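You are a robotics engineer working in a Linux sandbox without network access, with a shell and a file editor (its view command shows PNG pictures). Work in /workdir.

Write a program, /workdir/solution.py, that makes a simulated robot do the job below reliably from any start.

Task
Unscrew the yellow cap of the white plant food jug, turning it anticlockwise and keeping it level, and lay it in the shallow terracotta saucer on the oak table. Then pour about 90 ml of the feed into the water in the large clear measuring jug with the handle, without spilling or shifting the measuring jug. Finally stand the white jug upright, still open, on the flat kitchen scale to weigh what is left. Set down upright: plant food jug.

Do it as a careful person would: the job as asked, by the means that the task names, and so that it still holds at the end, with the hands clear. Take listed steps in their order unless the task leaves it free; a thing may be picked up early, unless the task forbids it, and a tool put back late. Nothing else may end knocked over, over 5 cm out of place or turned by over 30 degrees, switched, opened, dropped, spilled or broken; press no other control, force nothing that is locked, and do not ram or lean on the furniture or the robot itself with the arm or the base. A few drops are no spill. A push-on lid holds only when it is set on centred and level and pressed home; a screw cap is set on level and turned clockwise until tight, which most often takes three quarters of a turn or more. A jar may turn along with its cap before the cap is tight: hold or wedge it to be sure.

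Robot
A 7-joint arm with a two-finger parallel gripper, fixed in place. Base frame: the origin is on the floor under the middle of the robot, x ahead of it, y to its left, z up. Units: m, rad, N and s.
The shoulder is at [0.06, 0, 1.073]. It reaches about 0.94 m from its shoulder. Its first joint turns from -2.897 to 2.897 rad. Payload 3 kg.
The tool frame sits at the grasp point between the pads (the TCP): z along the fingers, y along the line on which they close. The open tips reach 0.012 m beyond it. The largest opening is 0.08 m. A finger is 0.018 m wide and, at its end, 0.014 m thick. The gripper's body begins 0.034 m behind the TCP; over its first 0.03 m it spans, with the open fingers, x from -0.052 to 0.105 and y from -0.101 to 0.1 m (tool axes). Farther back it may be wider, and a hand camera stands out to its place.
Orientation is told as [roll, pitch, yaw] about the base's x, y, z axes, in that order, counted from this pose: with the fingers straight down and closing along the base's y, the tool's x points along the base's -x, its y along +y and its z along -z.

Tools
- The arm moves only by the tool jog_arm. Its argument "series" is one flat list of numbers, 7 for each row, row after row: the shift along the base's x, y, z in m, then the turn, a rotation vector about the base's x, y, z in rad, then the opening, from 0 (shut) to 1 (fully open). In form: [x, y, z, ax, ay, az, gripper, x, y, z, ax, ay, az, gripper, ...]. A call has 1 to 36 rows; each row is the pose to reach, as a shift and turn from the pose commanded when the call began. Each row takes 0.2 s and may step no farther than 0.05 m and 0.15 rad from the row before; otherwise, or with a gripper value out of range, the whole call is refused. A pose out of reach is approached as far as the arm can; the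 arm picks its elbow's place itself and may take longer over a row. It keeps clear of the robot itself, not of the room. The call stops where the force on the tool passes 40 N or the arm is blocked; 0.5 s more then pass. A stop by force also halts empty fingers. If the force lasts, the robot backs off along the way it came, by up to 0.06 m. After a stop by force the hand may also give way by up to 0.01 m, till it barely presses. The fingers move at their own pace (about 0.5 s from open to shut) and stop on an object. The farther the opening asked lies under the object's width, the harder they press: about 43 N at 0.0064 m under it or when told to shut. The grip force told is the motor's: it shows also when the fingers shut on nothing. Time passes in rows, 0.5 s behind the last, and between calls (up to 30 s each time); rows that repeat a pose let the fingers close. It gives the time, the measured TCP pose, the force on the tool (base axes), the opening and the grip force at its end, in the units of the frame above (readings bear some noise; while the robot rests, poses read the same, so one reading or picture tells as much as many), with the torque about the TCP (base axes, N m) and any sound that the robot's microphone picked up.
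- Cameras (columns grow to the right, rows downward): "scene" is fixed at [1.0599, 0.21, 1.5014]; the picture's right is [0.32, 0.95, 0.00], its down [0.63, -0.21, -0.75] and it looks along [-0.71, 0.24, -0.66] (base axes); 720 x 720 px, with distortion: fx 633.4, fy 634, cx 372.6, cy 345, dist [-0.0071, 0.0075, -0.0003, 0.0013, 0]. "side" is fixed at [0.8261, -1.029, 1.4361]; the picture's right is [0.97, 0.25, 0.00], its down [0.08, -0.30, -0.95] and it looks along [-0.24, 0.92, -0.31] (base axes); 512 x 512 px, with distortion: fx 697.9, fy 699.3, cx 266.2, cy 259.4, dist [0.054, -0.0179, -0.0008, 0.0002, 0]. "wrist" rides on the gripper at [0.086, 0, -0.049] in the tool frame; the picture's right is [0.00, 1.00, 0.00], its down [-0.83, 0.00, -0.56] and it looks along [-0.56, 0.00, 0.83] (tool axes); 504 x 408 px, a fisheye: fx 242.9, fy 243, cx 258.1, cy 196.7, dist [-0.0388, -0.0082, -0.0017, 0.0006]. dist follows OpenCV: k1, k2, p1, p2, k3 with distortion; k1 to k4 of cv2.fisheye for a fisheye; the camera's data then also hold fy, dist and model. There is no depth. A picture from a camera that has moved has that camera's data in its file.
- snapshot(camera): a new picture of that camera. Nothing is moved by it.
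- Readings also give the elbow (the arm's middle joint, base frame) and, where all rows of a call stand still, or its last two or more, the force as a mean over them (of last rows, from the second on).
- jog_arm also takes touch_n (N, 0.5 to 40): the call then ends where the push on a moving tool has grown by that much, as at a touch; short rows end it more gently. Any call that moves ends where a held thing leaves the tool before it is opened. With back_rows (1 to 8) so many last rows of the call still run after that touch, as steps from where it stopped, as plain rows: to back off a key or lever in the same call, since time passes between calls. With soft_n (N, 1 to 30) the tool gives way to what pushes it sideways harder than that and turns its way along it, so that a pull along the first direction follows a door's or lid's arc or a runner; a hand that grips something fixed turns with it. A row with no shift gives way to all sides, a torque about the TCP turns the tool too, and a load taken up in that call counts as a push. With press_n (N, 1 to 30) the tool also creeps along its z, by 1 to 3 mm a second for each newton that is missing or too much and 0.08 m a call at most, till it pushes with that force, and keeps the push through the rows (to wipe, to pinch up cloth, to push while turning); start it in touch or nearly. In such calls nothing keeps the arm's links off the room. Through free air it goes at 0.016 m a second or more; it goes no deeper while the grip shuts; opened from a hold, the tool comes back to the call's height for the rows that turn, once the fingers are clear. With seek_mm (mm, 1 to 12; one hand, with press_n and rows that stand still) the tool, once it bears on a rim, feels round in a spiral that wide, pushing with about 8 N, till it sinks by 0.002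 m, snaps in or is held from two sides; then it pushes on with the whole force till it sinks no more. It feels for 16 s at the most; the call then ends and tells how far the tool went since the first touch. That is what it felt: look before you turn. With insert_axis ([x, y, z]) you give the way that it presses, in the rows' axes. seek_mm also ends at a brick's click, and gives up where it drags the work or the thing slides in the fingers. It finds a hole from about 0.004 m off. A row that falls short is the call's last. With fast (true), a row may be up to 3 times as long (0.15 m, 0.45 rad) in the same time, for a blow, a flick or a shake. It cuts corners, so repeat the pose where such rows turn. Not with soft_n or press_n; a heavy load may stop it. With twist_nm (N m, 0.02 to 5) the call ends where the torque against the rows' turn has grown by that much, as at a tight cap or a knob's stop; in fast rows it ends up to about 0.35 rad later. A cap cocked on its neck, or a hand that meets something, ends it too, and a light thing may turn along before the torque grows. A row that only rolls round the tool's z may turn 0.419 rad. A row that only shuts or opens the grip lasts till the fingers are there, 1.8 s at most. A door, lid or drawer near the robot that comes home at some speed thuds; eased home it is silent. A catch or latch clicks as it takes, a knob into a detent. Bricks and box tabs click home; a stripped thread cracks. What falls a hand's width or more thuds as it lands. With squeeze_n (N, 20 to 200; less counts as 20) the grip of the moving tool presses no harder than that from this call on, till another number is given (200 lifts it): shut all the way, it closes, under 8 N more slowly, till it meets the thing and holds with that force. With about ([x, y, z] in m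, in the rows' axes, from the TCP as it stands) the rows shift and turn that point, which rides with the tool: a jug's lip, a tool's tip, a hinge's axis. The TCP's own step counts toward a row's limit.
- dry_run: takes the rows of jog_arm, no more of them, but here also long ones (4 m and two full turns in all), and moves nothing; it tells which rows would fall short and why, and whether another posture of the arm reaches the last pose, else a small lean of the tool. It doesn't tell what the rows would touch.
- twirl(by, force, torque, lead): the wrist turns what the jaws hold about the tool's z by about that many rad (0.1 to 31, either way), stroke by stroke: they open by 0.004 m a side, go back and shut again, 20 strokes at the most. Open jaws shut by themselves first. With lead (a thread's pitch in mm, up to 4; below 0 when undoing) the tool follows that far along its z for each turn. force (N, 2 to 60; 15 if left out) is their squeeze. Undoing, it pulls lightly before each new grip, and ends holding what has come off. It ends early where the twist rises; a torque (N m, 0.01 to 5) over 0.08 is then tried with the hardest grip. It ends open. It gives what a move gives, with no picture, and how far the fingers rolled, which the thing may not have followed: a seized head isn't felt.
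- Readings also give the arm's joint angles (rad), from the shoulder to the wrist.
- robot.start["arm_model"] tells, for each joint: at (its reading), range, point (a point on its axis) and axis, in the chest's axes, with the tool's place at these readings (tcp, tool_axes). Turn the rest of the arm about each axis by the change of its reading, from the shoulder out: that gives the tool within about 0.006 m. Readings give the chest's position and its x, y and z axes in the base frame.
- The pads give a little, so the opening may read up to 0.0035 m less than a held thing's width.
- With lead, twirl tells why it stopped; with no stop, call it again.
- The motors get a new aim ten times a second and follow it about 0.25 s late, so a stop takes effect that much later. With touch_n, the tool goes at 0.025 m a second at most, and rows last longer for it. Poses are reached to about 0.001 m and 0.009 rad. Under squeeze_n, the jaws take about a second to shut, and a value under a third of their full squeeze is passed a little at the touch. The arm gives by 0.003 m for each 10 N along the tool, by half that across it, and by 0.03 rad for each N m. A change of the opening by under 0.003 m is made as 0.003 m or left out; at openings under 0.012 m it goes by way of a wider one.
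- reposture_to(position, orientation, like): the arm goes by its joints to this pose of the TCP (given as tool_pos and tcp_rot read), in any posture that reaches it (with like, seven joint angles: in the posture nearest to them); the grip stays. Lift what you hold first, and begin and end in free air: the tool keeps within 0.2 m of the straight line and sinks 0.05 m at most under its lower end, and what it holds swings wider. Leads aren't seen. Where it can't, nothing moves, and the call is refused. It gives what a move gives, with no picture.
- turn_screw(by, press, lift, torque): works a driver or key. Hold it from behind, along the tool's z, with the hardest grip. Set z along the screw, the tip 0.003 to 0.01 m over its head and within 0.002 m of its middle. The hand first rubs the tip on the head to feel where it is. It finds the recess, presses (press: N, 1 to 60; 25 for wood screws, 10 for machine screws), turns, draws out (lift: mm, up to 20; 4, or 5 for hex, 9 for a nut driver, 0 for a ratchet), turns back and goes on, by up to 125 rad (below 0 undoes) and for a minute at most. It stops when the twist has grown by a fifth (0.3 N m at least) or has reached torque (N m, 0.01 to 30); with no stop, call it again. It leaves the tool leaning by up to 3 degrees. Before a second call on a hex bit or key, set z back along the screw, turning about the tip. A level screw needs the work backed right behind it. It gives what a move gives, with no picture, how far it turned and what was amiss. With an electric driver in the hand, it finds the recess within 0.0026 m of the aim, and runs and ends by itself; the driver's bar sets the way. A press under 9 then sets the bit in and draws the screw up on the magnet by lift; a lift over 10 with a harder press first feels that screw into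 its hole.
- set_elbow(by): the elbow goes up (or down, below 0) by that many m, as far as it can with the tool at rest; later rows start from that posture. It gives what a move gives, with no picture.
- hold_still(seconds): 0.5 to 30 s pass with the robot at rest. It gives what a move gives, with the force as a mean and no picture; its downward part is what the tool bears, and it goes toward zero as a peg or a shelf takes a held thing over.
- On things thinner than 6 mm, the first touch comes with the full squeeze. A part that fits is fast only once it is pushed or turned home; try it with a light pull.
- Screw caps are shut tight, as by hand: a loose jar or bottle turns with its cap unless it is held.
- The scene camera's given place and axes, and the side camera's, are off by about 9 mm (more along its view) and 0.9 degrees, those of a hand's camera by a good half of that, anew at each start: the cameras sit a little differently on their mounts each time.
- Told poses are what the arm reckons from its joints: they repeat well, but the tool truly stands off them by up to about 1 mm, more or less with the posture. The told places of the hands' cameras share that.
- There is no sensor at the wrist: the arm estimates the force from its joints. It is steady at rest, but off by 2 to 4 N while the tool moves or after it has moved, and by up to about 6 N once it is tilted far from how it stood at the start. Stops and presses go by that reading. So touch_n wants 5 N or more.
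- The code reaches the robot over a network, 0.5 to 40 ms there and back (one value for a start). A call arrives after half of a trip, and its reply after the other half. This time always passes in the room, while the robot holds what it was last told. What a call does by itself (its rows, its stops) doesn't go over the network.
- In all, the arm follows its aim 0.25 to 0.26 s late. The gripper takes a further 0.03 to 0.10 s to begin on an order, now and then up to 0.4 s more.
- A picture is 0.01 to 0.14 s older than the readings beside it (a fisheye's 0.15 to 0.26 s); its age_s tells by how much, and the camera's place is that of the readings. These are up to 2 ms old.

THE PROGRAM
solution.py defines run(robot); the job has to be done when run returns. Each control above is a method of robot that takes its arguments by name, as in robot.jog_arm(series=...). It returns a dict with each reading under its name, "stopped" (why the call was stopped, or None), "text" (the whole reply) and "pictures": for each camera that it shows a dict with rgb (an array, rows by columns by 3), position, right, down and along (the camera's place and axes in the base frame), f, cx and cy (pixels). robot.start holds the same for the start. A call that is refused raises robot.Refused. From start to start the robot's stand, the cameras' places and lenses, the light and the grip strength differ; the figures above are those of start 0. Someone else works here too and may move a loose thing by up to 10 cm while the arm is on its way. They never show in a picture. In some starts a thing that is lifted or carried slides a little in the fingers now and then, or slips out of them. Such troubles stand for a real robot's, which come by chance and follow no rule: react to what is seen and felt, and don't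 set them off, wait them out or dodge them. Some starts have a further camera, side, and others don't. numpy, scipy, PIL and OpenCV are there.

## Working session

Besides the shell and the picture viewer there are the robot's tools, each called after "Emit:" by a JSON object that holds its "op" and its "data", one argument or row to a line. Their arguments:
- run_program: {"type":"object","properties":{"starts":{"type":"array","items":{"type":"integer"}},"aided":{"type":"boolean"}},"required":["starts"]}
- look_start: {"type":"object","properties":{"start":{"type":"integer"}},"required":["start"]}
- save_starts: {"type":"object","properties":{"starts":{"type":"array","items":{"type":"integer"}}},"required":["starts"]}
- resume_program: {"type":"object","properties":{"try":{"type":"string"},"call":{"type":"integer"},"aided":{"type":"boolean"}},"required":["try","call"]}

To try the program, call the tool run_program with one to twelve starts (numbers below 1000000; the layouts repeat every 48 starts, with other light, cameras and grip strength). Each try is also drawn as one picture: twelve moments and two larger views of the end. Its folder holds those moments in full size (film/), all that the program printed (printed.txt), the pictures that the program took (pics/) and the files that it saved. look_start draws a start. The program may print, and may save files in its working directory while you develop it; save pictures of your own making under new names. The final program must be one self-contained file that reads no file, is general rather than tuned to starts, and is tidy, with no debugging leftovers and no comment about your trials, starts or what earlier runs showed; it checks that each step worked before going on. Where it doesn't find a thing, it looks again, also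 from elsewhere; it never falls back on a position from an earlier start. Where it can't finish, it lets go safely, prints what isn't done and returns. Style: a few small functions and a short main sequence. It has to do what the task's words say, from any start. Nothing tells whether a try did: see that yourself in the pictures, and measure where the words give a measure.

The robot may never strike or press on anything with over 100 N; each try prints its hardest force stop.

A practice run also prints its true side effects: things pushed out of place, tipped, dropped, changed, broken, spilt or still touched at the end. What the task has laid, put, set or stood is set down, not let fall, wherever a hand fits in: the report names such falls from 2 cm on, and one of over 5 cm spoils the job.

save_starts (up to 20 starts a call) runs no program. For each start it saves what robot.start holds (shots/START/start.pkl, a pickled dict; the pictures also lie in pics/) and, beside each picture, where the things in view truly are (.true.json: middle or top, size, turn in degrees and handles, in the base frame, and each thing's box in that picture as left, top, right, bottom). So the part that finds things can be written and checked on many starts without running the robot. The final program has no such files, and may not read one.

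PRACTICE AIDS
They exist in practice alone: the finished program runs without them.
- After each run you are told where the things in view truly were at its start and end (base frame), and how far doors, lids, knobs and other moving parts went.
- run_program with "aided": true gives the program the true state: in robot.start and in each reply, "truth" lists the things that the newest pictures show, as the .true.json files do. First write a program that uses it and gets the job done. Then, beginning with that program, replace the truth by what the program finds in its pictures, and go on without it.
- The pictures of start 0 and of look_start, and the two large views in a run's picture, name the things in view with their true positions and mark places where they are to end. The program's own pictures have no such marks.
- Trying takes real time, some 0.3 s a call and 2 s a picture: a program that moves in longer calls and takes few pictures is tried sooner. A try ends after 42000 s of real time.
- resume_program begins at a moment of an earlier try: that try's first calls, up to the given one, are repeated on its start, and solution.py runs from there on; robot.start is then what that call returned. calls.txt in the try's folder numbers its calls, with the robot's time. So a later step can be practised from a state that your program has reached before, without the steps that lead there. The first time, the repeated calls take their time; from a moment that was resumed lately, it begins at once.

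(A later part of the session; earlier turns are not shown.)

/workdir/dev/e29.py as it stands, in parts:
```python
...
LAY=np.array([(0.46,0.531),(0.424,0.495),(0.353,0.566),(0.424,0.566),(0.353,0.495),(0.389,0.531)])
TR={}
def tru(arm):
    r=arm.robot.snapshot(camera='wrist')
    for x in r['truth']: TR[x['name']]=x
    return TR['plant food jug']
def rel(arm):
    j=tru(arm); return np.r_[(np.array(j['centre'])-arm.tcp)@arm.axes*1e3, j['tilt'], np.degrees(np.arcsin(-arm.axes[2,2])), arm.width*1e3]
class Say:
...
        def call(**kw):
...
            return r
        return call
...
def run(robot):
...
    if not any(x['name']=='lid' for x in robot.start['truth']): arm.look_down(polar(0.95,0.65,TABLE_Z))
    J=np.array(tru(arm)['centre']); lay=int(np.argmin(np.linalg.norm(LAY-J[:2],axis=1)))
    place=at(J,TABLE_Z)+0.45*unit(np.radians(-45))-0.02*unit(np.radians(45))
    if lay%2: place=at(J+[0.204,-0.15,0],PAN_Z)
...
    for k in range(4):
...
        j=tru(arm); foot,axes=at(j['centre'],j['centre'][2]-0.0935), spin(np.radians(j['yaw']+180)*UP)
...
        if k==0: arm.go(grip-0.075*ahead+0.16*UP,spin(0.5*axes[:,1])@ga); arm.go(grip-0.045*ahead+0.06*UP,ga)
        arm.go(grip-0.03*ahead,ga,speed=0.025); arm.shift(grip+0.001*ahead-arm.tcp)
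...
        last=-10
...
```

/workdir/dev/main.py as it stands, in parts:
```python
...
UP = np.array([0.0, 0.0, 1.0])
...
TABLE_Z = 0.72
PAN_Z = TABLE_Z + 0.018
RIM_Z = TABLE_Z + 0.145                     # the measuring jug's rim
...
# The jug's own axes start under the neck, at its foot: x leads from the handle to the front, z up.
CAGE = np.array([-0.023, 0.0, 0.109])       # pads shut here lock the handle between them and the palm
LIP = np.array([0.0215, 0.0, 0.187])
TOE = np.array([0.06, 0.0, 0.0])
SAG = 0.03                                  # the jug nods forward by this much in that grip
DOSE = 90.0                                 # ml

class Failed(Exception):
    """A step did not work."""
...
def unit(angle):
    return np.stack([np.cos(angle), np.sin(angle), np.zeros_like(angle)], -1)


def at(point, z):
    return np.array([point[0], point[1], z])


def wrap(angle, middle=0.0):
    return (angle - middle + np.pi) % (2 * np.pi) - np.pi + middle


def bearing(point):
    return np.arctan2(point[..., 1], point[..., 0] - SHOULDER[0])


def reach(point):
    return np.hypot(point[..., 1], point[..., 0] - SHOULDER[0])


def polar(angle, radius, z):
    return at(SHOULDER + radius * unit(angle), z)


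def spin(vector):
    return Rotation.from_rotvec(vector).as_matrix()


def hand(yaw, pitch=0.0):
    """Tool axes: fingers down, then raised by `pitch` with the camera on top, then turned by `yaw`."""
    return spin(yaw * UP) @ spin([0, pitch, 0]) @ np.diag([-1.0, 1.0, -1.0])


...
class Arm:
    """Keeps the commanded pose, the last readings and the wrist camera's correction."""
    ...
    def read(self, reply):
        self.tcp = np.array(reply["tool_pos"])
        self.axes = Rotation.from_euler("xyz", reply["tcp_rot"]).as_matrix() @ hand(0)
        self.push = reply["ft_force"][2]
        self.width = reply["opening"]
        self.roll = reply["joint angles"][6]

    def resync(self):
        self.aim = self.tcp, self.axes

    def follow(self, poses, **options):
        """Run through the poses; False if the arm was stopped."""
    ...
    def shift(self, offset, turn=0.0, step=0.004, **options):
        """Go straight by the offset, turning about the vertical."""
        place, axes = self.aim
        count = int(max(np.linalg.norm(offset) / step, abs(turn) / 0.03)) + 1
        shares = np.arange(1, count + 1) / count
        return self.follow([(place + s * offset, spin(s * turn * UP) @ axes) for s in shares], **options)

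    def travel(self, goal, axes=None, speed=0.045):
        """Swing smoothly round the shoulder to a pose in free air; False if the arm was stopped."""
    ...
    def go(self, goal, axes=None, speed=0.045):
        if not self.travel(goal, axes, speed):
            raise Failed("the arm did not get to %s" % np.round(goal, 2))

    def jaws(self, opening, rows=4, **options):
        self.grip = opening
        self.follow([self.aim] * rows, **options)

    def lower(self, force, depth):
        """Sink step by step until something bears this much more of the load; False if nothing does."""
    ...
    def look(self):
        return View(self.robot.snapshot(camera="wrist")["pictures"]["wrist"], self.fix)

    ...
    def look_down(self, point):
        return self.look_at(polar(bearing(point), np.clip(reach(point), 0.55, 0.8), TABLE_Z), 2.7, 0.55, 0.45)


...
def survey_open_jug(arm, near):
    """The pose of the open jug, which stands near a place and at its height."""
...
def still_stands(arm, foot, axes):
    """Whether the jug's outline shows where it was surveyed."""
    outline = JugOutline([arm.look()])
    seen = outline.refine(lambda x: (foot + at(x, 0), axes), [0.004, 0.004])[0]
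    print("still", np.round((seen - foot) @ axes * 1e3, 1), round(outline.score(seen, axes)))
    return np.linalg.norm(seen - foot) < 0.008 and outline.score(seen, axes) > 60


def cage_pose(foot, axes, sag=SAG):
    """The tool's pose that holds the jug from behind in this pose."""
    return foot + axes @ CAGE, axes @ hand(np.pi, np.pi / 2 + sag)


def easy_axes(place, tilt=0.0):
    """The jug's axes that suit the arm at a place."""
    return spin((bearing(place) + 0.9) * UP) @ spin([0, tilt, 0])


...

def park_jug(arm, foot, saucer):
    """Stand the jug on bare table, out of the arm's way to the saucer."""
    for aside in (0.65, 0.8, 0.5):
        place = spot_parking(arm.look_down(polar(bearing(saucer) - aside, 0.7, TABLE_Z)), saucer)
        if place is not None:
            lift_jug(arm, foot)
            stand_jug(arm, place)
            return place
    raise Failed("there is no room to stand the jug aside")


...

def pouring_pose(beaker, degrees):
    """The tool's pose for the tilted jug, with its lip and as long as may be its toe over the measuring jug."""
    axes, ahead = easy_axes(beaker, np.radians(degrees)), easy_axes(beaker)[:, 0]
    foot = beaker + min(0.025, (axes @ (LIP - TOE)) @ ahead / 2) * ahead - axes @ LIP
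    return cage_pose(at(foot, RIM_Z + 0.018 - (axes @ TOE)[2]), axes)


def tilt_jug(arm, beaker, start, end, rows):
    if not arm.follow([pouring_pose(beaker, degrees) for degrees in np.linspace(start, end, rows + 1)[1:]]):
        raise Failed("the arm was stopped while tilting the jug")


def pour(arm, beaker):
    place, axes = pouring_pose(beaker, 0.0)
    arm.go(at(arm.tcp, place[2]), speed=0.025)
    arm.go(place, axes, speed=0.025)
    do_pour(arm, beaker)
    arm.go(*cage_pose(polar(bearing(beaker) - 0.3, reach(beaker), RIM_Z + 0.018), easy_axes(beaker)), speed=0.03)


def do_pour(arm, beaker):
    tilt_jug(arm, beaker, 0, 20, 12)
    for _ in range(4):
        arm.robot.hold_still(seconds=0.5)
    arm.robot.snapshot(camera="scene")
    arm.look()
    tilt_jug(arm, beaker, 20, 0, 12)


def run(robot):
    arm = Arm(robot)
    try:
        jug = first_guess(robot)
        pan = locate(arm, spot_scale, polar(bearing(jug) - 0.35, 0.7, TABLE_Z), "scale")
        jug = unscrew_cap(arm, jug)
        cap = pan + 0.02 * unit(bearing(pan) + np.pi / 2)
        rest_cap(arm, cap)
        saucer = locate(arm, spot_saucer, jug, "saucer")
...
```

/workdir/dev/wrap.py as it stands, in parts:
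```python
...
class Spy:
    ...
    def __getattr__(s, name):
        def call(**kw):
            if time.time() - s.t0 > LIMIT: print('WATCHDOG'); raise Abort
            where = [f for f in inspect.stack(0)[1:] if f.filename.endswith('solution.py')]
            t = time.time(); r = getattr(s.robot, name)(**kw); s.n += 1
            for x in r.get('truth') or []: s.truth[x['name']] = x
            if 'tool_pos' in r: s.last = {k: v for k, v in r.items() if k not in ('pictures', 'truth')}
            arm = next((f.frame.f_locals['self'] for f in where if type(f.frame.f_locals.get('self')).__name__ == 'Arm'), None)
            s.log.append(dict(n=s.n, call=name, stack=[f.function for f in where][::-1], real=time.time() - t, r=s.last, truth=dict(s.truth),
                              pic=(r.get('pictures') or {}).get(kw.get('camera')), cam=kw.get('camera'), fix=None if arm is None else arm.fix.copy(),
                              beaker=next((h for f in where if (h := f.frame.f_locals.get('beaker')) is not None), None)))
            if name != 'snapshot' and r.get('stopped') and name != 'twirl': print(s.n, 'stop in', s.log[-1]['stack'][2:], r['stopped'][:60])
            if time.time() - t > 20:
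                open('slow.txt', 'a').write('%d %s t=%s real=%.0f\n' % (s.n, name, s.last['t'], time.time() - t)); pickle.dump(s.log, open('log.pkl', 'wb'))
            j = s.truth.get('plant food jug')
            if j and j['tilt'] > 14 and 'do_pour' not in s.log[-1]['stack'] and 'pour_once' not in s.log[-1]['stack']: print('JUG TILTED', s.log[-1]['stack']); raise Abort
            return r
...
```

Emit:
{"op": "run_program", "data": {
  "starts": [0,1,2,3,10,137],
  "aided": true
}}

```text
start 0: the program ran to its end; ended at 311 s after 181 calls; force stops 0; side effects: plant food is still touched; picture: runs/035_start0/film.png
truly, at the start (base frame, m): plant food jug middle [0.46, 0.531, 0.845], turned -45.0 degrees; measuring jug middle [0.235, 0.743, 0.792], turned 85.0 degrees; kitchen scale pan top [0.663, 0.38, 0.738], turned -45.0 degrees; lid middle [0.46, 0.531, 0.931], turned -45.0 degrees
truly, at the end (base frame, m): plant food jug middle [0.764, 0.195, 0.819], turned -113.0 degrees; measuring jug middle [0.235, 0.743, 0.792], turned 85.0 degrees; kitchen scale pan top [0.663, 0.38, 0.738], turned -45.0 degrees; lid middle [0.769, 0.207, 0.904], turned -113.0 degrees; kitchen scale tare button middle [0.629, 0.268, 0.739], slid to -0.0 (shut 0.0, open 0.002); kitchen scale middle [0.651, 0.368, 0.729], turned -45.0 degrees; magnifying glass middle [0.976, 0.332, 0.729], turned 47.0 degrees; plastic plant pot middle [1.092, 0.442, 0.762], turned -45.0 degrees; wire mesh tool pot middle [1.018, 0.523, 0.769], turned -45.0 degrees
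truly, parts that move: kitchen scale tare button slides from 0 (shut) to 2 (open) mm: -0 at the start, -0 to -0 on the way, -0 at the end
v0 w0.6/0.0 sag 3 3 3 down 0/-2 t8.2 y-0 again->-0
v1 w1.6/0.0 sag 3 3 3 down 4/1 t8.1 y0 again->-0 again->1
v2 w2.2/0.0 sag 3 2 2 down 1/-2 t9.3 y0 again->-18 again->21 press27->19 yaw->3
v3 w3.2/4.0 sag 3 -0 4 down 3/-2 t5.1 y-3
v4 w4.0/5.6 sag 3 0 10 down 10/-1 t7.6 y0 again->0 again->0 press->0 yaw->1 again->0 roll->0 STUCK

start 1: the program ran to its end; ended at 96 s after 46 calls; force stops 0; side effects: plant food is still touched; picture: runs/035_start1/film.png
truly, at the start (base frame, m): plant food jug middle [0.424, 0.495, 0.845], turned -45.0 degrees; measuring jug middle [0.199, 0.708, 0.792], turned 85.0 degrees; kitchen scale pan top [0.628, 0.345, 0.738], turned -45.0 degrees; lid middle [0.424, 0.496, 0.931], turned -45.0 degrees; right work glove middle [0.442, 0.511, 0.744], turned -38.0 degrees; left work glove middle [0.407, 0.484, 0.728], turned -45.0 degrees; kitchen scale middle [0.615, 0.332, 0.729], turned -45.0 degrees; wooden dibber middle [0.506, 0.602, 0.726], turned -45.0 degrees; kitchen scale tare button middle [0.593, 0.233, 0.739], slid to -0.0 (shut 0.0, open 0.002)
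truly, at the end (base frame, m): plant food jug middle [0.631, 0.345, 0.832], turned -97.0 degrees; measuring jug middle [0.199, 0.708, 0.792], turned 85.0 degrees; kitchen scale pan top [0.628, 0.345, 0.738], turned -45.0 degrees; lid middle [0.631, 0.346, 0.918], turned -97.0 degrees; kitchen scale middle [0.615, 0.332, 0.729], turned -45.0 degrees; kitchen scale tare button middle [0.593, 0.233, 0.739], slid to -0.0 (shut 0.0, open 0.002); right work glove middle [0.442, 0.511, 0.744], turned -38.0 degrees; wooden dibber middle [0.506, 0.602, 0.726], turned -45.0 degrees; left work glove middle [0.407, 0.484, 0.728], turned -45.0 degrees; magnifying glass middle [0.94, 0.297, 0.729], turned 47.0 degrees; wire mesh tool pot middle [0.983, 0.488, 0.769], turned -45.0 degrees; plant saucer middle [0.559, 0.7, 0.734], turned -45.0 degrees; plastic plant pot middle [1.057, 0.407, 0.762], turned -45.0 degrees
truly, parts that move: kitchen scale tare button slides from 0 (shut) to 2 (open) mm: -0 at the start, -0 to -0 on the way, -0 at the end
v1 w1.9/0.0 sag 3 3 2 down 4/1 t8.2 y2 again->2 again->2 press->2 yaw->2 again->2 roll->2 STUCK

start 2: the program ran to its end; ended at 163 s after 75 calls; force stops 0; side effects: plant food is still touched; picture: runs/035_start2/film.png
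truly, at the start (base frame, m): plant food jug middle [0.353, 0.566, 0.845], turned -45.0 degrees; measuring jug middle [0.128, 0.778, 0.792], turned 85.0 degrees; kitchen scale pan top [0.557, 0.416, 0.738], turned -45.0 degrees; lid middle [0.353, 0.566, 0.931], turned -45.0 degrees
truly, at the end (base frame, m): plant food jug middle [0.657, 0.232, 0.817], turned -107.0 degrees; measuring jug middle [0.128, 0.778, 0.792], turned 85.0 degrees; kitchen scale pan top [0.557, 0.416, 0.738], turned -45.0 degrees; lid middle [0.659, 0.241, 0.903], turned -107.0 degrees; kitchen scale tare button middle [0.522, 0.304, 0.739], slid to -0.0 (shut 0.0, open 0.002); kitchen scale middle [0.544, 0.403, 0.729], turned -45.0 degrees; magnifying glass middle [0.87, 0.368, 0.729], turned 47.0 degrees; plastic plant pot middle [0.986, 0.478, 0.762], turned -45.0 degrees; wire mesh tool pot middle [0.912, 0.559, 0.769], turned -45.0 degrees
truly, parts that move: kitchen scale tare button slides from 0 (shut) to 2 (open) mm: -0 at the start, -0 to -0 on the way, -0 at the end
v2 w1.9/0.0 sag 3 2 2 down 1/-2 t6.4 y-20 again->-1
v3 w3.5/4.2 sag 3 0 7 down 6/-1 t7.5 y-0 again->-0 again->-1 press->0 yaw->-1 again->-1 roll->0 STUCK

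start 3: the program ran to its end; ended at 148 s after 69 calls; force stops 0; side effects: plant food is still touched; picture: runs/035_start3/film.png
truly, at the start (base frame, m): plant food jug middle [0.424, 0.566, 0.845], turned -45.0 degrees; measuring jug middle [0.199, 0.778, 0.792], turned 85.0 degrees; kitchen scale pan top [0.628, 0.416, 0.738], turned -45.0 degrees; lid middle [0.424, 0.566, 0.931], turned -45.0 degrees; kitchen scale tare button middle [0.593, 0.303, 0.739], slid to -0.0 (shut 0.0, open 0.002); right work glove middle [0.442, 0.582, 0.744], turned -38.0 degrees; left work glove middle [0.407, 0.555, 0.728], turned -45.0 degrees
truly, at the end (base frame, m): plant food jug middle [0.629, 0.414, 0.836], turned -93.0 degrees; measuring jug middle [0.199, 0.778, 0.792], turned 85.0 degrees; lid middle [0.629, 0.424, 0.921], turned -93.0 degrees; kitchen scale middle [0.615, 0.403, 0.729], turned -45.0 degrees; kitchen scale tare button middle [0.593, 0.303, 0.739], slid to -0.0 (shut 0.0, open 0.002); right work glove middle [0.441, 0.582, 0.744], turned -38.0 degrees; wooden dibber middle [0.506, 0.673, 0.726], turned -45.0 degrees; left work glove middle [0.407, 0.555, 0.728], turned -45.0 degrees; magnifying glass middle [0.94, 0.368, 0.729], turned 47.0 degrees; wire mesh tool pot middle [0.983, 0.559, 0.769], turned -45.0 degrees; plant saucer middle [0.559, 0.771, 0.734], turned -45.0 degrees; plastic plant pot middle [1.057, 0.477, 0.762], turned -45.0 degrees
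truly, parts that move: kitchen scale tare button slides from 0 (shut) to 2 (open) mm: -0 at the start, -0 to -0 on the way, -0 at the end
v3 w4.1/3.7 sag 3 -0 4 down 2/-2 t2.9 y2
v4 w3.9/5.3 sag 3 0 9 down 9/-1 t7.2 y1 again->1 again->1 press->1 yaw->1 again->1 roll->0 STUCK

start 10: the program ran to its end; ended at 120 s after 42 calls; force stops 0; side effects: plant food is still touched; picture: runs/035_start10/film.png
truly, at the start (base frame, m): plant food jug middle [0.354, 0.495, 0.845], turned -45.0 degrees; measuring jug middle [0.129, 0.708, 0.792], turned 85.0 degrees; kitchen scale pan top [0.557, 0.345, 0.738], turned -45.0 degrees; lid middle [0.354, 0.496, 0.931], turned -45.0 degrees; right work glove middle [0.371, 0.511, 0.744], turned -38.0 degrees; left work glove middle [0.337, 0.484, 0.728], turned -45.0 degrees; wooden dibber middle [0.436, 0.602, 0.726], turned -45.0 degrees
truly, at the end (base frame, m): plant food jug middle [0.657, 0.159, 0.819], turned -113.0 degrees; measuring jug middle [0.129, 0.708, 0.792], turned 85.0 degrees; kitchen scale pan top [0.557, 0.345, 0.738], turned -45.0 degrees; lid middle [0.662, 0.171, 0.904], turned -113.0 degrees; kitchen scale tare button middle [0.523, 0.233, 0.739], slid to -0.0 (shut 0.0, open 0.002); kitchen scale middle [0.544, 0.332, 0.729], turned -45.0 degrees; magnifying glass middle [0.87, 0.297, 0.729], turned 47.0 degrees; plastic plant pot middle [0.986, 0.407, 0.762], turned -45.0 degrees; wire mesh tool pot middle [0.912, 0.488, 0.769], turned -45.0 degrees
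truly, parts that move: kitchen scale tare button slides from 0 (shut) to 2 (open) mm: -0 at the start, -0 to -0 on the way, -0 at the end
v4 w4.8/6.4 sag 4 -0 10 down 10/-1 t8.0 y0 again->0 again->-0 press->0 yaw->0 again->0 roll->0 STUCK

start 137: the program ran to its end; ended at 319 s after 191 calls; force stops 0; side effects: plant food is still touched; picture: runs/035_start137/film.png
truly, at the start (base frame, m): plant food jug middle [0.389, 0.531, 0.845], turned -45.0 degrees; measuring jug middle [0.164, 0.743, 0.792], turned 85.0 degrees; kitchen scale pan top [0.593, 0.38, 0.738], turned -45.0 degrees; lid middle [0.389, 0.531, 0.931], turned -45.0 degrees
truly, at the end (base frame, m): plant food jug middle [0.592, 0.378, 0.837], turned -93.0 degrees; measuring jug middle [0.164, 0.743, 0.792], turned 85.0 degrees; kitchen scale pan top [0.593, 0.381, 0.738], turned -45.0 degrees; lid middle [0.593, 0.39, 0.922], turned -93.0 degrees; kitchen scale middle [0.58, 0.368, 0.729], turned -45.0 degrees; kitchen scale tare button middle [0.558, 0.268, 0.739], slid to -0.0 (shut 0.0, open 0.002); right work glove middle [0.406, 0.547, 0.744], turned -38.0 degrees; wooden dibber middle [0.471, 0.638, 0.726], turned -45.0 degrees; left work glove middle [0.372, 0.52, 0.728], turned -45.0 degrees; magnifying glass middle [0.905, 0.332, 0.729], turned 47.0 degrees; wire mesh tool pot middle [0.948, 0.523, 0.769], turned -45.0 degrees; plant saucer middle [0.523, 0.735, 0.734], turned -45.0 degrees; plastic plant pot middle [1.022, 0.442, 0.762], turned -45.0 degrees
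truly, parts that move: kitchen scale tare button slides from 0 (shut) to 2 (open) mm: -0 at the start, -0 to -0 on the way, -0 at the end
v5 w1.0/0.0 sag 3 3 3 down 1/-4 t6.4 y20 again->-5
v6 w1.9/0.0 sag 2 3 3 down 0/-3 t9.3 y-1 again->3
v0 w1.5/0.0 sag 3 3 3 down 1/-2 t8.2 y-1
v1 w1.5/0.0 sag 3 3 3 down 4/0 t6.2 y-1
v2 w2.6/0.0 sag 3 3 2 down 1/-2 t8.9 y-1 again->20 again->1
v3 w3.9/5.8 sag 3 0 10 down 9/-2 t7.9 y-1 again->-1 again->-1 press->-2 yaw->-2 again->-1 roll->-2 STUCK
```

```bash
cd /workdir; python - <<'E'
s=open('dev/e26.py').read()
s=s[:s.index('def run(robot)')]+'''class Say:
    def __init__(s,robot): s.robot,s.start,s.Refused=robot,robot.start,robot.Refused
    def __getattr__(s,name):
        def call(**kw):
            r=getattr(s.robot,name)(**kw); s.last=r
            for x in r.get('truth') or []: TR[x['name']]=x
            if r.get('stopped'): print('[STOP %s]'%r['stopped'][:70],end=' ')
            return r
        return call
def sagnow(arm):
    j=TR['plant food jug']; l=np.array(TR['lid']['centre'])-j['centre']; f=at(arm.axes[:,2]-arm.axes[:,0]*0,0); f/=np.linalg.norm(f)
    return j['tilt']*np.sign(l@f+1e-9)-np.degrees(np.arcsin(-arm.axes[2,2]))
def run(robot):
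    robot=Say(robot); arm=Arm(robot)
    if not any(x['name']=='lid' for x in robot.start['truth']): arm.look_down(polar(0.95,0.65,TABLE_Z))
    J=np.array(tru(arm)['centre']); lay=int(np.argmin(np.linalg.norm(LAY-J[:2],axis=1)))
    place=at(J,TABLE_Z)+0.45*unit(np.radians(-45))-0.02*unit(np.radians(45))
    if lay%2: place=at(J+[0.204,-0.15,0],PAN_Z)
    CAGE[:]=-0.024,0,0.110
    for k in range(4):
        w=(8,10,6.5,8)[(k+lay)%4]
        j=tru(arm); foot,axes=at(j['centre'],j['centre'][2]-0.0935), spin(np.radians(j['yaw']+180)*UP)
        (grip,ga),ahead=cage_pose(foot,axes,sag=0.03),axes[:,0]; arm.grip=0.55
        if k==0: arm.go(grip-0.075*ahead+0.16*UP,spin(0.5*axes[:,1])@ga); arm.go(grip-0.045*ahead+0.06*UP,ga)
        arm.go(grip-0.03*ahead,ga,speed=0.025); arm.shift(grip+0.001*ahead-arm.tcp)
        arm.jaws(w/80,rows=6,squeeze_n=200); arm.shift(0.024*UP,step=0.003); arm.shift(0.03*UP,step=0.006); b=rel(arm); print('w%g lift'%w,b[[0,2,5]],'%.0f'%sagnow(arm),end=' ')
        arm.travel(*cage_pose(at(place,TABLE_Z+0.18),easy_axes(place),0.175),speed=0.028); print('%.0f |'%sagnow(arm),end=' ')
        last=-10
        for h in (12,20,26,32,38,44,50,56,62,62,50,42,34,26,18,10,-10):
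            n=max(2,int(abs(h-last)/4)); arm.follow([cage_pose(at(place,TABLE_Z+0.18),easy_axes(place,np.radians(x)),0.0) for x in np.linspace(last,h,n+1)[1:]]); last=h
            print('%d:%.0f'%(h,sagnow(arm)),end=' ')
        arm.travel(*cage_pose(place+0.008*UP,easy_axes(place),0.175),speed=0.03); arm.lower(13,0.035); e=rel(arm)
        p,a=arm.aim; y=easy_axes(place)[:,1]; arm.follow([(p-0.001*s*UP,spin(0.125*s*y)@a) for s in np.arange(1,7)/6]); e2=rel(arm); F=arm.push; c0=np.array(TR['plant food jug']['centre'])
        t=robot.last['t']; arm.jaws(0.55,rows=3); t=robot.last['t']-t; f=rel(arm)
        arm.shift(-0.035*at(arm.axes[:,2],0),step=0.006); arm.resync(); g=rel(arm)
        print('| down %.0f %.0f F%.0f t%.1f y%.0f moved %.0f'%(e[3],e2[3],F,t,f[1],1e3*np.linalg.norm(TR['plant food jug']['centre']-c0)))
        if g[2]<45: print('follows'); return
'''
open('dev/e29.py','w').write(s)
E
cat dev/main.py dev/e29.py > solution.py
```

```text
(no output)
```

Emit:
{"op": "run_program", "data": {
  "starts": [0,1,2,10,137,5023],
  "aided": true
}}

```text
start 0: the program crashed; ended at 50 s after 38 calls; force stops 0; side effects: plant food is still touched; picture: runs/036_start0/film.png
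truly, at the start (base frame, m): plant food jug middle [0.46, 0.531, 0.845], turned -45.0 degrees; measuring jug middle [0.235, 0.743, 0.792], turned 85.0 degrees; kitchen scale pan top [0.663, 0.38, 0.738], turned -45.0 degrees; lid middle [0.46, 0.531, 0.931], turned -45.0 degrees
truly, at the end (base frame, m): plant food jug middle [0.764, 0.199, 0.813], turned -113.0 degrees; measuring jug middle [0.235, 0.743, 0.792], turned 85.0 degrees; kitchen scale pan top [0.663, 0.38, 0.738], turned -45.0 degrees; lid middle [0.764, 0.199, 0.899], turned -113.0 degrees; kitchen scale tare button middle [0.629, 0.268, 0.739], slid to -0.0 (shut 0.0, open 0.002); kitchen scale middle [0.651, 0.368, 0.729], turned -45.0 degrees; magnifying glass middle [0.976, 0.332, 0.729], turned 47.0 degrees; plastic plant pot middle [1.092, 0.442, 0.762], turned -45.0 degrees; wire mesh tool pot middle [1.018, 0.523, 0.769], turned -45.0 degrees
truly, parts that move: kitchen scale tare button slides from 0 (shut) to 2 (open) mm: -0 at the start, -0 to -0 on the way, -0 at the end
w8 lift [-20.7  20.5   8.4] 11 10 | 12:11 20:10 26:9 32:-1 38:-1 44:-2 50:-2 56:-2 62:-2 62:-2 50:-2 42:-2 34:-0 26:10 18:11 10:11 -10:11 Traceback (most recent call last):
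  File "<frozen runpy>", line 203, in _run_module_as_main
  File "<frozen runpy>", line 88, in _run_code
  File "solution.py", line 754, in run
    t=robot.last['t']; arm.jaws(0.55,rows=3); t=robot.last['t']-t; f=rel(arm)
      ~~~~~~~~~~^^^^^
KeyError: 't'

start 1: the program crashed; ended at 49 s after 38 calls; force stops 0; side effects: none; picture: runs/036_start1/film.png
truly, at the start (base frame, m): plant food jug middle [0.424, 0.495, 0.845], turned -45.0 degrees; measuring jug middle [0.199, 0.708, 0.792], turned 85.0 degrees; kitchen scale pan top [0.628, 0.345, 0.738], turned -45.0 degrees; lid middle [0.424, 0.496, 0.931], turned -45.0 degrees; right work glove middle [0.442, 0.511, 0.744], turned -38.0 degrees; left work glove middle [0.407, 0.484, 0.728], turned -45.0 degrees; kitchen scale middle [0.615, 0.332, 0.729], turned -45.0 degrees; wooden dibber middle [0.506, 0.602, 0.726], turned -45.0 degrees; kitchen scale tare button middle [0.593, 0.233, 0.739], slid to -0.0 (shut 0.0, open 0.002)
truly, at the end (base frame, m): plant food jug middle [0.63, 0.345, 0.831], turned -98.0 degrees; measuring jug middle [0.199, 0.708, 0.792], turned 85.0 degrees; kitchen scale pan top [0.628, 0.345, 0.738], turned -45.0 degrees; lid middle [0.63, 0.345, 0.917], turned -98.0 degrees; kitchen scale middle [0.615, 0.332, 0.729], turned -45.0 degrees; kitchen scale tare button middle [0.593, 0.233, 0.739], slid to -0.0 (shut 0.0, open 0.002); right work glove middle [0.442, 0.511, 0.744], turned -38.0 degrees; wooden dibber middle [0.506, 0.602, 0.726], turned -45.0 degrees; left work glove middle [0.407, 0.484, 0.728], turned -45.0 degrees; magnifying glass middle [0.94, 0.297, 0.729], turned 47.0 degrees; wire mesh tool pot middle [0.983, 0.488, 0.769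], turned -45.0 degrees; plant saucer middle [0.559, 0.7, 0.734], turned -45.0 degrees; plastic plant pot middle [1.057, 0.407, 0.762], turned -45.0 degrees
truly, parts that move: kitchen scale tare button slides from 0 (shut) to 2 (open) mm: -0 at the start, -0 to -0 on the way, -0 at the end
w10 lift [-20.5  19.8  10.4] 11 11 | 12:10 20:11 26:11 32:4 38:-1 44:-2 50:-2 56:-3 62:-3 62:-3 50:-3 42:-3 34:-0 26:8 18:8 10:9 -10:11 Traceback (most recent call last):
  File "<frozen runpy>", line 203, in _run_module_as_main
  File "<frozen runpy>", line 88, in _run_code
  File "solution.py", line 754, in run
    t=robot.last['t']; arm.jaws(0.55,rows=3); t=robot.last['t']-t; f=rel(arm)
      ~~~~~~~~~~^^^^^
KeyError: 't'

start 2: the program crashed; ended at 51 s after 39 calls; force stops 0; side effects: plant food is still touched; picture: runs/036_start2/film.png
truly, at the start (base frame, m): plant food jug middle [0.353, 0.566, 0.845], turned -45.0 degrees; measuring jug middle [0.128, 0.778, 0.792], turned 85.0 degrees; kitchen scale pan top [0.557, 0.416, 0.738], turned -45.0 degrees; lid middle [0.353, 0.566, 0.931], turned -45.0 degrees
truly, at the end (base frame, m): plant food jug middle [0.657, 0.235, 0.813], turned -107.0 degrees; measuring jug middle [0.128, 0.778, 0.792], turned 85.0 degrees; kitchen scale pan top [0.557, 0.416, 0.738], turned -45.0 degrees; lid middle [0.657, 0.235, 0.899], turned -107.0 degrees; kitchen scale tare button middle [0.522, 0.304, 0.739], slid to -0.0 (shut 0.0, open 0.002); kitchen scale middle [0.544, 0.403, 0.729], turned -45.0 degrees; magnifying glass middle [0.87, 0.368, 0.729], turned 47.0 degrees; plastic plant pot middle [0.986, 0.478, 0.762], turned -45.0 degrees; wire mesh tool pot middle [0.912, 0.559, 0.769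], turned -45.0 degrees
truly, parts that move: kitchen scale tare button slides from 0 (shut) to 2 (open) mm: -0 at the start, -0 to -0 on the way, -0 at the end
w6.5 lift [-18.4  23.3   6.1] 7 11 | 12:10 20:11 26:7 32:3 38:-1 44:-1 50:-1 56:-1 62:-1 62:-1 50:-1 42:-1 34:-0 26:10 18:11 10:10 -10:11 Traceback (most recent call last):
  File "<frozen runpy>", line 203, in _run_module_as_main
  File "<frozen runpy>", line 88, in _run_code
  File "solution.py", line 754, in run
    t=robot.last['t']; arm.jaws(0.55,rows=3); t=robot.last['t']-t; f=rel(arm)
      ~~~~~~~~~~^^^^^
KeyError: 't'

start 10: the program crashed; ended at 51 s after 38 calls; force stops 0; side effects: plant food is still touched; picture: runs/036_start10/film.png
truly, at the start (base frame, m): plant food jug middle [0.354, 0.495, 0.845], turned -45.0 degrees; measuring jug middle [0.129, 0.708, 0.792], turned 85.0 degrees; kitchen scale pan top [0.557, 0.345, 0.738], turned -45.0 degrees; lid middle [0.354, 0.496, 0.931], turned -45.0 degrees; right work glove middle [0.371, 0.511, 0.744], turned -38.0 degrees; left work glove middle [0.337, 0.484, 0.728], turned -45.0 degrees; wooden dibber middle [0.436, 0.602, 0.726], turned -45.0 degrees
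truly, at the end (base frame, m): plant food jug middle [0.659, 0.164, 0.813], turned -113.0 degrees; measuring jug middle [0.129, 0.708, 0.792], turned 85.0 degrees; kitchen scale pan top [0.557, 0.345, 0.738], turned -45.0 degrees; lid middle [0.659, 0.164, 0.899], turned -113.0 degrees; kitchen scale tare button middle [0.523, 0.233, 0.739], slid to -0.0 (shut 0.0, open 0.002); kitchen scale middle [0.544, 0.332, 0.729], turned -45.0 degrees; magnifying glass middle [0.87, 0.297, 0.729], turned 47.0 degrees; plastic plant pot middle [0.986, 0.407, 0.762], turned -45.0 degrees; wire mesh tool pot middle [0.912, 0.488, 0.769], turned -45.0 degrees
truly, parts that move: kitchen scale tare button slides from 0 (shut) to 2 (open) mm: -0 at the start, -0 to -0 on the way, -0 at the end
w8 lift [-19.9  21.8   8. ] 10 13 | 12:10 20:11 26:11 32:8 38:1 44:-0 50:-0 56:-1 62:-2 62:-2 50:-1 42:-1 34:-0 26:11 18:11 10:11 -10:11 Traceback (most recent call last):
  File "<frozen runpy>", line 203, in _run_module_as_main
  File "<frozen runpy>", line 88, in _run_code
  File "solution.py", line 754, in run
    t=robot.last['t']; arm.jaws(0.55,rows=3); t=robot.last['t']-t; f=rel(arm)
      ~~~~~~~~~~^^^^^
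KeyError: 't'

start 137: the program crashed; ended at 47 s after 37 calls; force stops 0; side effects: plant food is still touched; picture: runs/036_start137/film.png
truly, at the start (base frame, m): plant food jug middle [0.389, 0.531, 0.845], turned -45.0 degrees; measuring jug middle [0.164, 0.743, 0.792], turned 85.0 degrees; kitchen scale pan top [0.593, 0.38, 0.738], turned -45.0 degrees; lid middle [0.389, 0.531, 0.931], turned -45.0 degrees
truly, at the end (base frame, m): plant food jug middle [0.592, 0.383, 0.831], turned -93.0 degrees; measuring jug middle [0.164, 0.743, 0.792], turned 85.0 degrees; kitchen scale pan top [0.593, 0.38, 0.738], turned -45.0 degrees; lid middle [0.592, 0.383, 0.917], turned -93.0 degrees; kitchen scale middle [0.58, 0.368, 0.729], turned -45.0 degrees; kitchen scale tare button middle [0.558, 0.268, 0.739], slid to -0.0 (shut 0.0, open 0.002); right work glove middle [0.406, 0.547, 0.744], turned -38.0 degrees; wooden dibber middle [0.471, 0.638, 0.726], turned -45.0 degrees; left work glove middle [0.372, 0.52, 0.728], turned -45.0 degrees; magnifying glass middle [0.905, 0.332, 0.729], turned 47.0 degrees; plant saucer middle [0.523, 0.735, 0.734], turned -45.0 degrees; wire mesh tool pot middle [0.948, 0.523, 0.769], turned -45.0 degrees; plastic plant pot middle [1.022, 0.442, 0.762], turned -45.0 degrees
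truly, parts that move: kitchen scale tare button slides from 0 (shut) to 2 (open) mm: -0 at the start, -0 to -0 on the way, -0 at the end
w10 lift [-22.4  22.1  10. ] 10 12 | 12:10 20:11 26:11 32:11 38:4 44:-3 50:-4 56:-4 62:-4 62:-4 50:-4 42:-3 34:-1 26:8 18:8 10:10 -10:11 Traceback (most recent call last):
  File "<frozen runpy>", line 203, in _run_module_as_main
  File "<frozen runpy>", line 88, in _run_code
  File "solution.py", line 754, in run
    t=robot.last['t']; arm.jaws(0.55,rows=3); t=robot.last['t']-t; f=rel(arm)
      ~~~~~~~~~~^^^^^
KeyError: 't'

start 5023: the program crashed; ended at 18 s after 7 calls; force stops 0; side effects: none; picture: runs/036_start5023/film.png
truly, at the start (base frame, m): plant food jug middle [0.354, 0.566, 0.845], turned -45.0 degrees; measuring jug middle [0.129, 0.778, 0.792], turned 85.0 degrees; kitchen scale pan top [0.557, 0.416, 0.738], turned -45.0 degrees
truly, at the end (base frame, m): plant food jug middle [0.354, 0.566, 0.845], turned -45.0 degrees; measuring jug middle [0.129, 0.778, 0.792], turned 85.0 degrees; kitchen scale pan top [0.557, 0.416, 0.738], turned -45.0 degrees; lid middle [0.354, 0.566, 0.931], turned -45.0 degrees; right work glove middle [0.371, 0.582, 0.744], turned -38.0 degrees; left work glove middle [0.337, 0.555, 0.728], turned -45.0 degrees; kitchen scale middle [0.544, 0.403, 0.729], turned -45.0 degrees; wooden dibber middle [0.436, 0.673, 0.726], turned -45.0 degrees; kitchen scale tare button middle [0.523, 0.303, 0.739], slid to -0.0 (shut 0.0, open 0.002); plant saucer middle [0.488, 0.771, 0.734], turned -45.0 degrees
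truly, parts that move: kitchen scale tare button slides from 0 (shut) to 2 (open) mm: -0 at the start, -0 to -0 on the way, -0 at the end
Traceback (most recent call last):
  File "solution.py", line 744, in run
    if k==0: arm.go(grip-0.075*ahead+0.16*UP,spin(0.5*axes[:,1])@ga); arm.go(grip-0.045*ahead+0.06*UP,ga)
             ~~~~~~^^^^^^^^^^^^^^^^^^^^^^^^^^^^^^^^^^^^^^^^^^^^^^^^^
  File "solution.py", line 376, in go
    raise Failed("the arm did not get to %s" % np.round(goal, 2))
<run_path>.Failed: the arm did not get to [0.4 0.5 1. ]
```

```bash
cd /workdir; python - <<'E'
s=open('dev/main.py').read()
s=s.replace('''CAGE = np.array([-0.023, 0.0, 0.109])       # pads shut here lock the handle between them and the palm
''','''HOOK = np.array([-0.024, 0.0, 0.11])        # pads nearly shut here catch the handle's bar between them and the palm
HOOK_GAP = 0.008                            # shut any farther, they would jam in the handle's hole
''')
s=s.replace('''SAG = 0.03                                  # the jug nods forward by this much in that grip
''','''SLACK, SAG = 0.04, 0.19                     # the jug's nod against the hand when it stands and when it hangs
''')
a=s.index('def cage_pose'); b=s.index('def park_jug')
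s=s[:a]+'''def hook_pose(foot, axes, nod):
    """The tool's pose that holds the jug from behind in this pose."""
    return foot + axes @ HOOK, axes @ hand(np.pi, np.pi / 2 + nod)


def easy_axes(place, tilt=0.0):
    """The jug's axes that suit the arm at a place."""
    return spin((bearing(place) + 0.9) * UP) @ spin([0, tilt, 0])


def withdraw(arm):
    """Open the jaws, draw them back off the handle and rise above the jug."""
    back = -at(arm.axes[:, 2], 0)
    for _ in range(4):
        arm.jaws(0.55, rows=2)
        if arm.width > 0.04:
            arm.shift(0.03 * back, step=0.006)
            resting = arm.push
            arm.shift(0.008 * UP)
            if arm.push > resting - 9:
                arm.shift(0.02 * back + 0.08 * UP, step=0.025)
                return arm.go(arm.tcp + 0.09 * UP, spin(np.cross(back, UP)) @ arm.axes)
            arm.shift(-0.01 * UP)
            arm.jaws(HOOK_GAP / 0.08)
            arm.shift(-0.03 * back, step=0.006)
    raise Failed("a finger sticks in the jug's handle")


def lift_jug(arm, near):
    """Hook the fingers round the handle's bar and lift. Gives the place where the jug stood."""
    for depth in (0.001, 0.003, 0.005, 0.001):
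        foot, axes = survey_open_jug(arm, near)
        (grip, grip_axes), ahead = hook_pose(foot, axes, SLACK), axes[:, 0]
        arm.grip = 0.55
        arm.go(grip - 0.075 * ahead + 0.16 * UP, spin(0.5 * axes[:, 1]) @ grip_axes)
        if still_stands(arm, foot, axes):
            arm.go(grip - 0.045 * ahead + 0.06 * UP, grip_axes)
            arm.go(grip - 0.03 * ahead, speed=0.025)
            arm.shift(grip + depth * ahead - arm.tcp)
            resting = arm.push
            arm.jaws(HOOK_GAP / 0.08, rows=6, squeeze_n=200)
            if arm.width < HOOK_GAP + 0.003:
                arm.shift(0.026 * UP, step=0.003)
                if arm.width < HOOK_GAP + 0.004 and arm.push < resting - 10:
                    arm.shift(0.03 * UP, step=0.006)
                    return foot
                arm.shift(-0.026 * UP, step=0.003)
            withdraw(arm)
        near = foot
    raise Failed("the handle could not be gripped")


def stand_jug(arm, place):
    """Carry the jug upright over the things on the table, lower it until its weight is borne, and let go."""
    axes = easy_axes(place)
    arm.go(*hook_pose(at(place, TABLE_Z + 0.08), axes, SAG), speed=0.028)
    arm.go(*hook_pose(place + 0.007 * UP, axes, SAG), speed=0.025)
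    if not arm.lower(13, 0.035):
        raise Failed("nothing took the jug's weight")
    grip, grip_axes = arm.aim
    arm.follow([(grip, spin(s * (SAG - SLACK) * axes[:, 1]) @ grip_axes) for s in np.arange(1, 6) / 5])
    withdraw(arm)


'''+s[b:]
a=s.index('def pouring_pose'); b=s.index('def run(')
s=s[:a]+'''def pouring_pose(beaker, degrees):
    """The pose with the hand tipped so far, the jug's lip over the measuring jug and its toe just above the rim.

    The jug hangs ahead of the hand at first, rocks through its play at 34 degrees, and then lies against the palm.
    """
    tilt = np.radians(np.interp(degrees, [-11, 23, 36, 90], [0, 34, 34, 88]))
    axes, ahead = easy_axes(beaker, tilt), easy_axes(beaker)[:, 0]
    lead = min(np.interp(degrees, [46, 54], [0.032, 0.022]), (axes @ (LIP - TOE)) @ ahead / 2)
    foot = at(beaker + lead * ahead - axes @ LIP, RIM_Z + 0.018 - (axes @ TOE)[2])
    return hook_pose(foot, axes, tilt - np.radians(degrees))


def tilt_jug(arm, beaker, start, end, rows):
    if not arm.follow([pouring_pose(beaker, degrees) for degrees in np.linspace(start, end, rows + 1)[1:]]):
        raise Failed("the arm was stopped while tilting the jug")


def pour(arm, beaker):
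    place, axes = pouring_pose(beaker, -11)
    arm.go(at(arm.tcp, place[2]), speed=0.025)
    arm.go(place, axes, speed=0.025)
    do_pour(arm, beaker)
    aside = polar(bearing(beaker) - 0.3, reach(beaker), RIM_Z + 0.018)
    arm.go(*hook_pose(aside, easy_axes(aside), SAG), speed=0.03)


def do_pour(arm, beaker):
    arm.robot.snapshot(camera="scene")
    tilt_jug(arm, beaker, -11, 9, 12)
    for _ in range(5):
        arm.robot.hold_still(seconds=0.5)
    arm.robot.snapshot(camera="scene")
    arm.look()
    tilt_jug(arm, beaker, 9, -11, 12)


'''+s[b:]
open('dev/main.py','w').write(s)
w=open('dev/wrap.py').read()
w=w.replace("j['tilt'] > 14","j['tilt'] > 16")
open('dev/wrap.py','w').write(w)
E
cat dev/main.py dev/wrap.py > solution.py; python -c "import solution"; grep -n "cage\|CAGE" solution.py
```

```text
(no output)
```

Emit:
{"op": "run_program", "data": {
  "starts": [0,1,2,3,5,10,137,5023],
  "aided": true
}}

```text
start 0: the program ran to its end; ended at 162 s after 87 calls; force stops 0; side effects: none; picture: runs/037_start0/film.png
truly, at the start (base frame, m): plant food jug middle [0.46, 0.531, 0.845], turned -45.0 degrees; measuring jug middle [0.235, 0.743, 0.792], turned 85.0 degrees; kitchen scale pan top [0.663, 0.38, 0.738], turned -45.0 degrees; lid middle [0.46, 0.531, 0.931], turned -45.0 degrees
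truly, at the end (base frame, m): plant food jug middle [0.74, 0.194, 0.813], turned -113.0 degrees; measuring jug middle [0.235, 0.743, 0.792], turned 85.0 degrees; kitchen scale pan top [0.663, 0.38, 0.738], turned -45.0 degrees; kitchen scale tare button middle [0.629, 0.268, 0.739], slid to -0.0 (shut 0.0, open 0.002); lid middle [0.652, 0.401, 0.749], turned -107.0 degrees; kitchen scale middle [0.651, 0.368, 0.729], turned -45.0 degrees; magnifying glass middle [0.976, 0.332, 0.729], turned 47.0 degrees
truly, parts that move: kitchen scale tare button slides from 0 (shut) to 2 (open) mm: -0 at the start, -0 to -0 on the way, -0 at the end
still [-1.6 -1.8  0. ] 205
Not finished: the arm did not get to [0.62 0.4  1.08]

start 1: the program ran to its end; ended at 320 s after 179 calls; force stops 0; side effects: none; picture: runs/037_start1/film.png
truly, at the start (base frame, m): plant food jug middle [0.424, 0.495, 0.845], turned -45.0 degrees; measuring jug middle [0.199, 0.708, 0.792], turned 85.0 degrees; kitchen scale pan top [0.628, 0.345, 0.738], turned -45.0 degrees; lid middle [0.424, 0.496, 0.931], turned -45.0 degrees; right work glove middle [0.442, 0.511, 0.744], turned -38.0 degrees; left work glove middle [0.407, 0.484, 0.728], turned -45.0 degrees; kitchen scale middle [0.615, 0.332, 0.729], turned -45.0 degrees; wooden dibber middle [0.506, 0.602, 0.726], turned -45.0 degrees; kitchen scale tare button middle [0.593, 0.233, 0.739], slid to -0.0 (shut 0.0, open 0.002)
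truly, at the end (base frame, m): plant food jug middle [0.629, 0.341, 0.831], turned -98.0 degrees; measuring jug middle [0.199, 0.708, 0.792], turned 85.0 degrees; kitchen scale pan top [0.628, 0.345, 0.738], turned -45.0 degrees; kitchen scale tare button middle [0.593, 0.233, 0.739], slid to -0.0 (shut 0.0, open 0.002); kitchen scale middle [0.615, 0.332, 0.729], turned -45.0 degrees; right work glove middle [0.441, 0.511, 0.744], turned -38.0 degrees
truly, parts that move: kitchen scale tare button slides from 0 (shut) to 2 (open) mm: -0 at the start, -0 to -0 on the way, -0 at the end; small spray bottle trigger turns from 0 (shut) to 20 (open) degrees: -0 at the start, -0 to -0 on the way, -0 at the end
still [-2.3  0.5  0. ] 207
still [-0.7  0.9  0. ] 220
Done.

start 2: the program ran to its end; ended at 233 s after 117 calls; force stops 0; side effects: none; picture: runs/037_start2/film.png
truly, at the start (base frame, m): plant food jug middle [0.353, 0.566, 0.845], turned -45.0 degrees; measuring jug middle [0.128, 0.778, 0.792], turned 85.0 degrees; kitchen scale pan top [0.557, 0.416, 0.738], turned -45.0 degrees; lid middle [0.353, 0.566, 0.931], turned -45.0 degrees
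truly, at the end (base frame, m): plant food jug middle [0.692, 0.255, 0.813], turned -107.0 degrees; measuring jug middle [0.128, 0.778, 0.792], turned 85.0 degrees; kitchen scale pan top [0.557, 0.416, 0.738], turned -45.0 degrees
truly, parts that move: kitchen scale tare button slides from 0 (shut) to 2 (open) mm: -0 at the start, -0 to -0 on the way, -0 at the end
still [-1.6 -2.1  0. ] 190
Not finished: the loose cap was not found

start 3: the program ran to its end; ended at 167 s after 88 calls; force stops 0; side effects: none; picture: runs/037_start3/film.png
truly, at the start (base frame, m): plant food jug middle [0.424, 0.566, 0.845], turned -45.0 degrees; measuring jug middle [0.199, 0.778, 0.792], turned 85.0 degrees; kitchen scale pan top [0.628, 0.416, 0.738], turned -45.0 degrees; lid middle [0.424, 0.566, 0.931], turned -45.0 degrees; kitchen scale tare button middle [0.593, 0.303, 0.739], slid to -0.0 (shut 0.0, open 0.002); right work glove middle [0.442, 0.582, 0.744], turned -38.0 degrees; left work glove middle [0.407, 0.555, 0.728], turned -45.0 degrees
truly, at the end (base frame, m): plant food jug middle [0.706, 0.23, 0.813], turned -109.0 degrees; measuring jug middle [0.199, 0.778, 0.792], turned 85.0 degrees; kitchen scale pan top [0.628, 0.416, 0.738], turned -45.0 degrees; kitchen scale tare button middle [0.593, 0.303, 0.739], slid to -0.0 (shut 0.0, open 0.002); lid middle [0.622, 0.429, 0.749], turned -108.0 degrees; kitchen scale middle [0.615, 0.403, 0.729], turned -45.0 degrees
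truly, parts that move: kitchen scale tare button slides from 0 (shut) to 2 (open) mm: -0 at the start, -0 to -0 on the way, -0 at the end
still [ 0.7 -1.7  0. ] 201
Not finished: the arm did not get to [0.59 0.42 1.08]

start 5: the program ran to its end; ended at 318 s after 176 calls; force stops 0; side effects: none; picture: runs/037_start5/film.png
truly, at the start (base frame, m): plant food jug middle [0.389, 0.531, 0.845], turned -45.0 degrees; measuring jug middle [0.164, 0.743, 0.792], turned 85.0 degrees; kitchen scale pan top [0.593, 0.38, 0.738], turned -45.0 degrees; lid middle [0.389, 0.531, 0.931], turned -45.0 degrees
truly, at the end (base frame, m): plant food jug middle [0.591, 0.379, 0.831], turned -93.0 degrees; measuring jug middle [0.164, 0.743, 0.792], turned 85.0 degrees; kitchen scale pan top [0.593, 0.38, 0.738], turned -45.0 degrees; kitchen scale tare button middle [0.558, 0.268, 0.739], slid to -0.0 (shut 0.0, open 0.002); kitchen scale middle [0.58, 0.368, 0.729], turned -45.0 degrees; right work glove middle [0.407, 0.545, 0.744], turned -37.0 degrees
truly, parts that move: kitchen scale tare button slides from 0 (shut) to 2 (open) mm: -0 at the start, -0 to -0 on the way, -0 at the end
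still [-1.9 -1.2  0. ] 202
still [-0.8 -0.   0. ] 221
Done.

start 10: the program ran to its end; ended at 319 s after 177 calls; force stops 0; side effects: none; picture: runs/037_start10/film.png
truly, at the start (base frame, m): plant food jug middle [0.354, 0.495, 0.845], turned -45.0 degrees; measuring jug middle [0.129, 0.708, 0.792], turned 85.0 degrees; kitchen scale pan top [0.557, 0.345, 0.738], turned -45.0 degrees; lid middle [0.354, 0.496, 0.931], turned -45.0 degrees; right work glove middle [0.371, 0.511, 0.744], turned -38.0 degrees; left work glove middle [0.337, 0.484, 0.728], turned -45.0 degrees; wooden dibber middle [0.436, 0.602, 0.726], turned -45.0 degrees
truly, at the end (base frame, m): plant food jug middle [0.557, 0.344, 0.831], turned -94.0 degrees; measuring jug middle [0.129, 0.708, 0.792], turned 85.0 degrees; kitchen scale pan top [0.557, 0.345, 0.738], turned -45.0 degrees; kitchen scale tare button middle [0.523, 0.233, 0.739], slid to -0.0 (shut 0.0, open 0.002); kitchen scale middle [0.544, 0.332, 0.729], turned -45.0 degrees; right work glove middle [0.37, 0.511, 0.744], turned -38.0 degrees
truly, parts that move: kitchen scale tare button slides from 0 (shut) to 2 (open) mm: -0 at the start, -0 to -0 on the way, -0 at the end; small spray bottle trigger turns from 0 (shut) to 20 (open) degrees: -0 at the start, -0 to -0 on the way, -0 at the end; propagator vent slides from 0 (shut) to 33 (open) mm: 0 at the start, 0 to 0 on the way, 0 at the end
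still [-1.2 -1.4  0. ] 193
still [-0.7 -0.   0. ] 211
Done.

start 137: the program ran to its end; ended at 307 s after 170 calls; force stops 0; side effects: none; picture: runs/037_start137/film.png
truly, at the start (base frame, m): plant food jug middle [0.389, 0.531, 0.845], turned -45.0 degrees; measuring jug middle [0.164, 0.743, 0.792], turned 85.0 degrees; kitchen scale pan top [0.593, 0.38, 0.738], turned -45.0 degrees; lid middle [0.389, 0.531, 0.931], turned -45.0 degrees
truly, at the end (base frame, m): plant food jug middle [0.592, 0.376, 0.831], turned -93.0 degrees; measuring jug middle [0.164, 0.743, 0.792], turned 85.0 degrees; kitchen scale pan top [0.593, 0.38, 0.738], turned -45.0 degrees; kitchen scale tare button middle [0.558, 0.268, 0.739], slid to -0.0 (shut 0.0, open 0.002); kitchen scale middle [0.58, 0.368, 0.729], turned -45.0 degrees; right work glove middle [0.405, 0.546, 0.744], turned -38.0 degrees
truly, parts that move: kitchen scale tare button slides from 0 (shut) to 2 (open) mm: -0 at the start, -0 to -0 on the way, -0 at the end; small spray bottle trigger turns from 0 (shut) to 20 (open) degrees: -0 at the start, -0 to -0 on the way, -0 at the end
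still [-0.6 -2.   0. ] 206
still [ 1.6 -1.3  0. ] 220
Done.

start 5023: the program ran to its end; ended at 315 s after 174 calls; force stops 0; side effects: none; picture: runs/037_start5023/film.png
truly, at the start (base frame, m): plant food jug middle [0.354, 0.566, 0.845], turned -45.0 degrees; measuring jug middle [0.129, 0.778, 0.792], turned 85.0 degrees; kitchen scale pan top [0.557, 0.416, 0.738], turned -45.0 degrees
truly, at the end (base frame, m): plant food jug middle [0.557, 0.415, 0.831], turned -89.0 degrees; measuring jug middle [0.129, 0.778, 0.792], turned 85.0 degrees; kitchen scale pan top [0.557, 0.416, 0.738], turned -45.0 degrees; kitchen scale tare button middle [0.523, 0.303, 0.739], slid to -0.0 (shut 0.0, open 0.002); kitchen scale middle [0.544, 0.403, 0.729], turned -45.0 degrees
truly, parts that move: kitchen scale tare button slides from 0 (shut) to 2 (open) mm: -0 at the start, -0 to -0 on the way, -0 at the end
still [-1.6 -1.   0. ] 185
still [-1.  -0.5  0. ] 196
Done.
```

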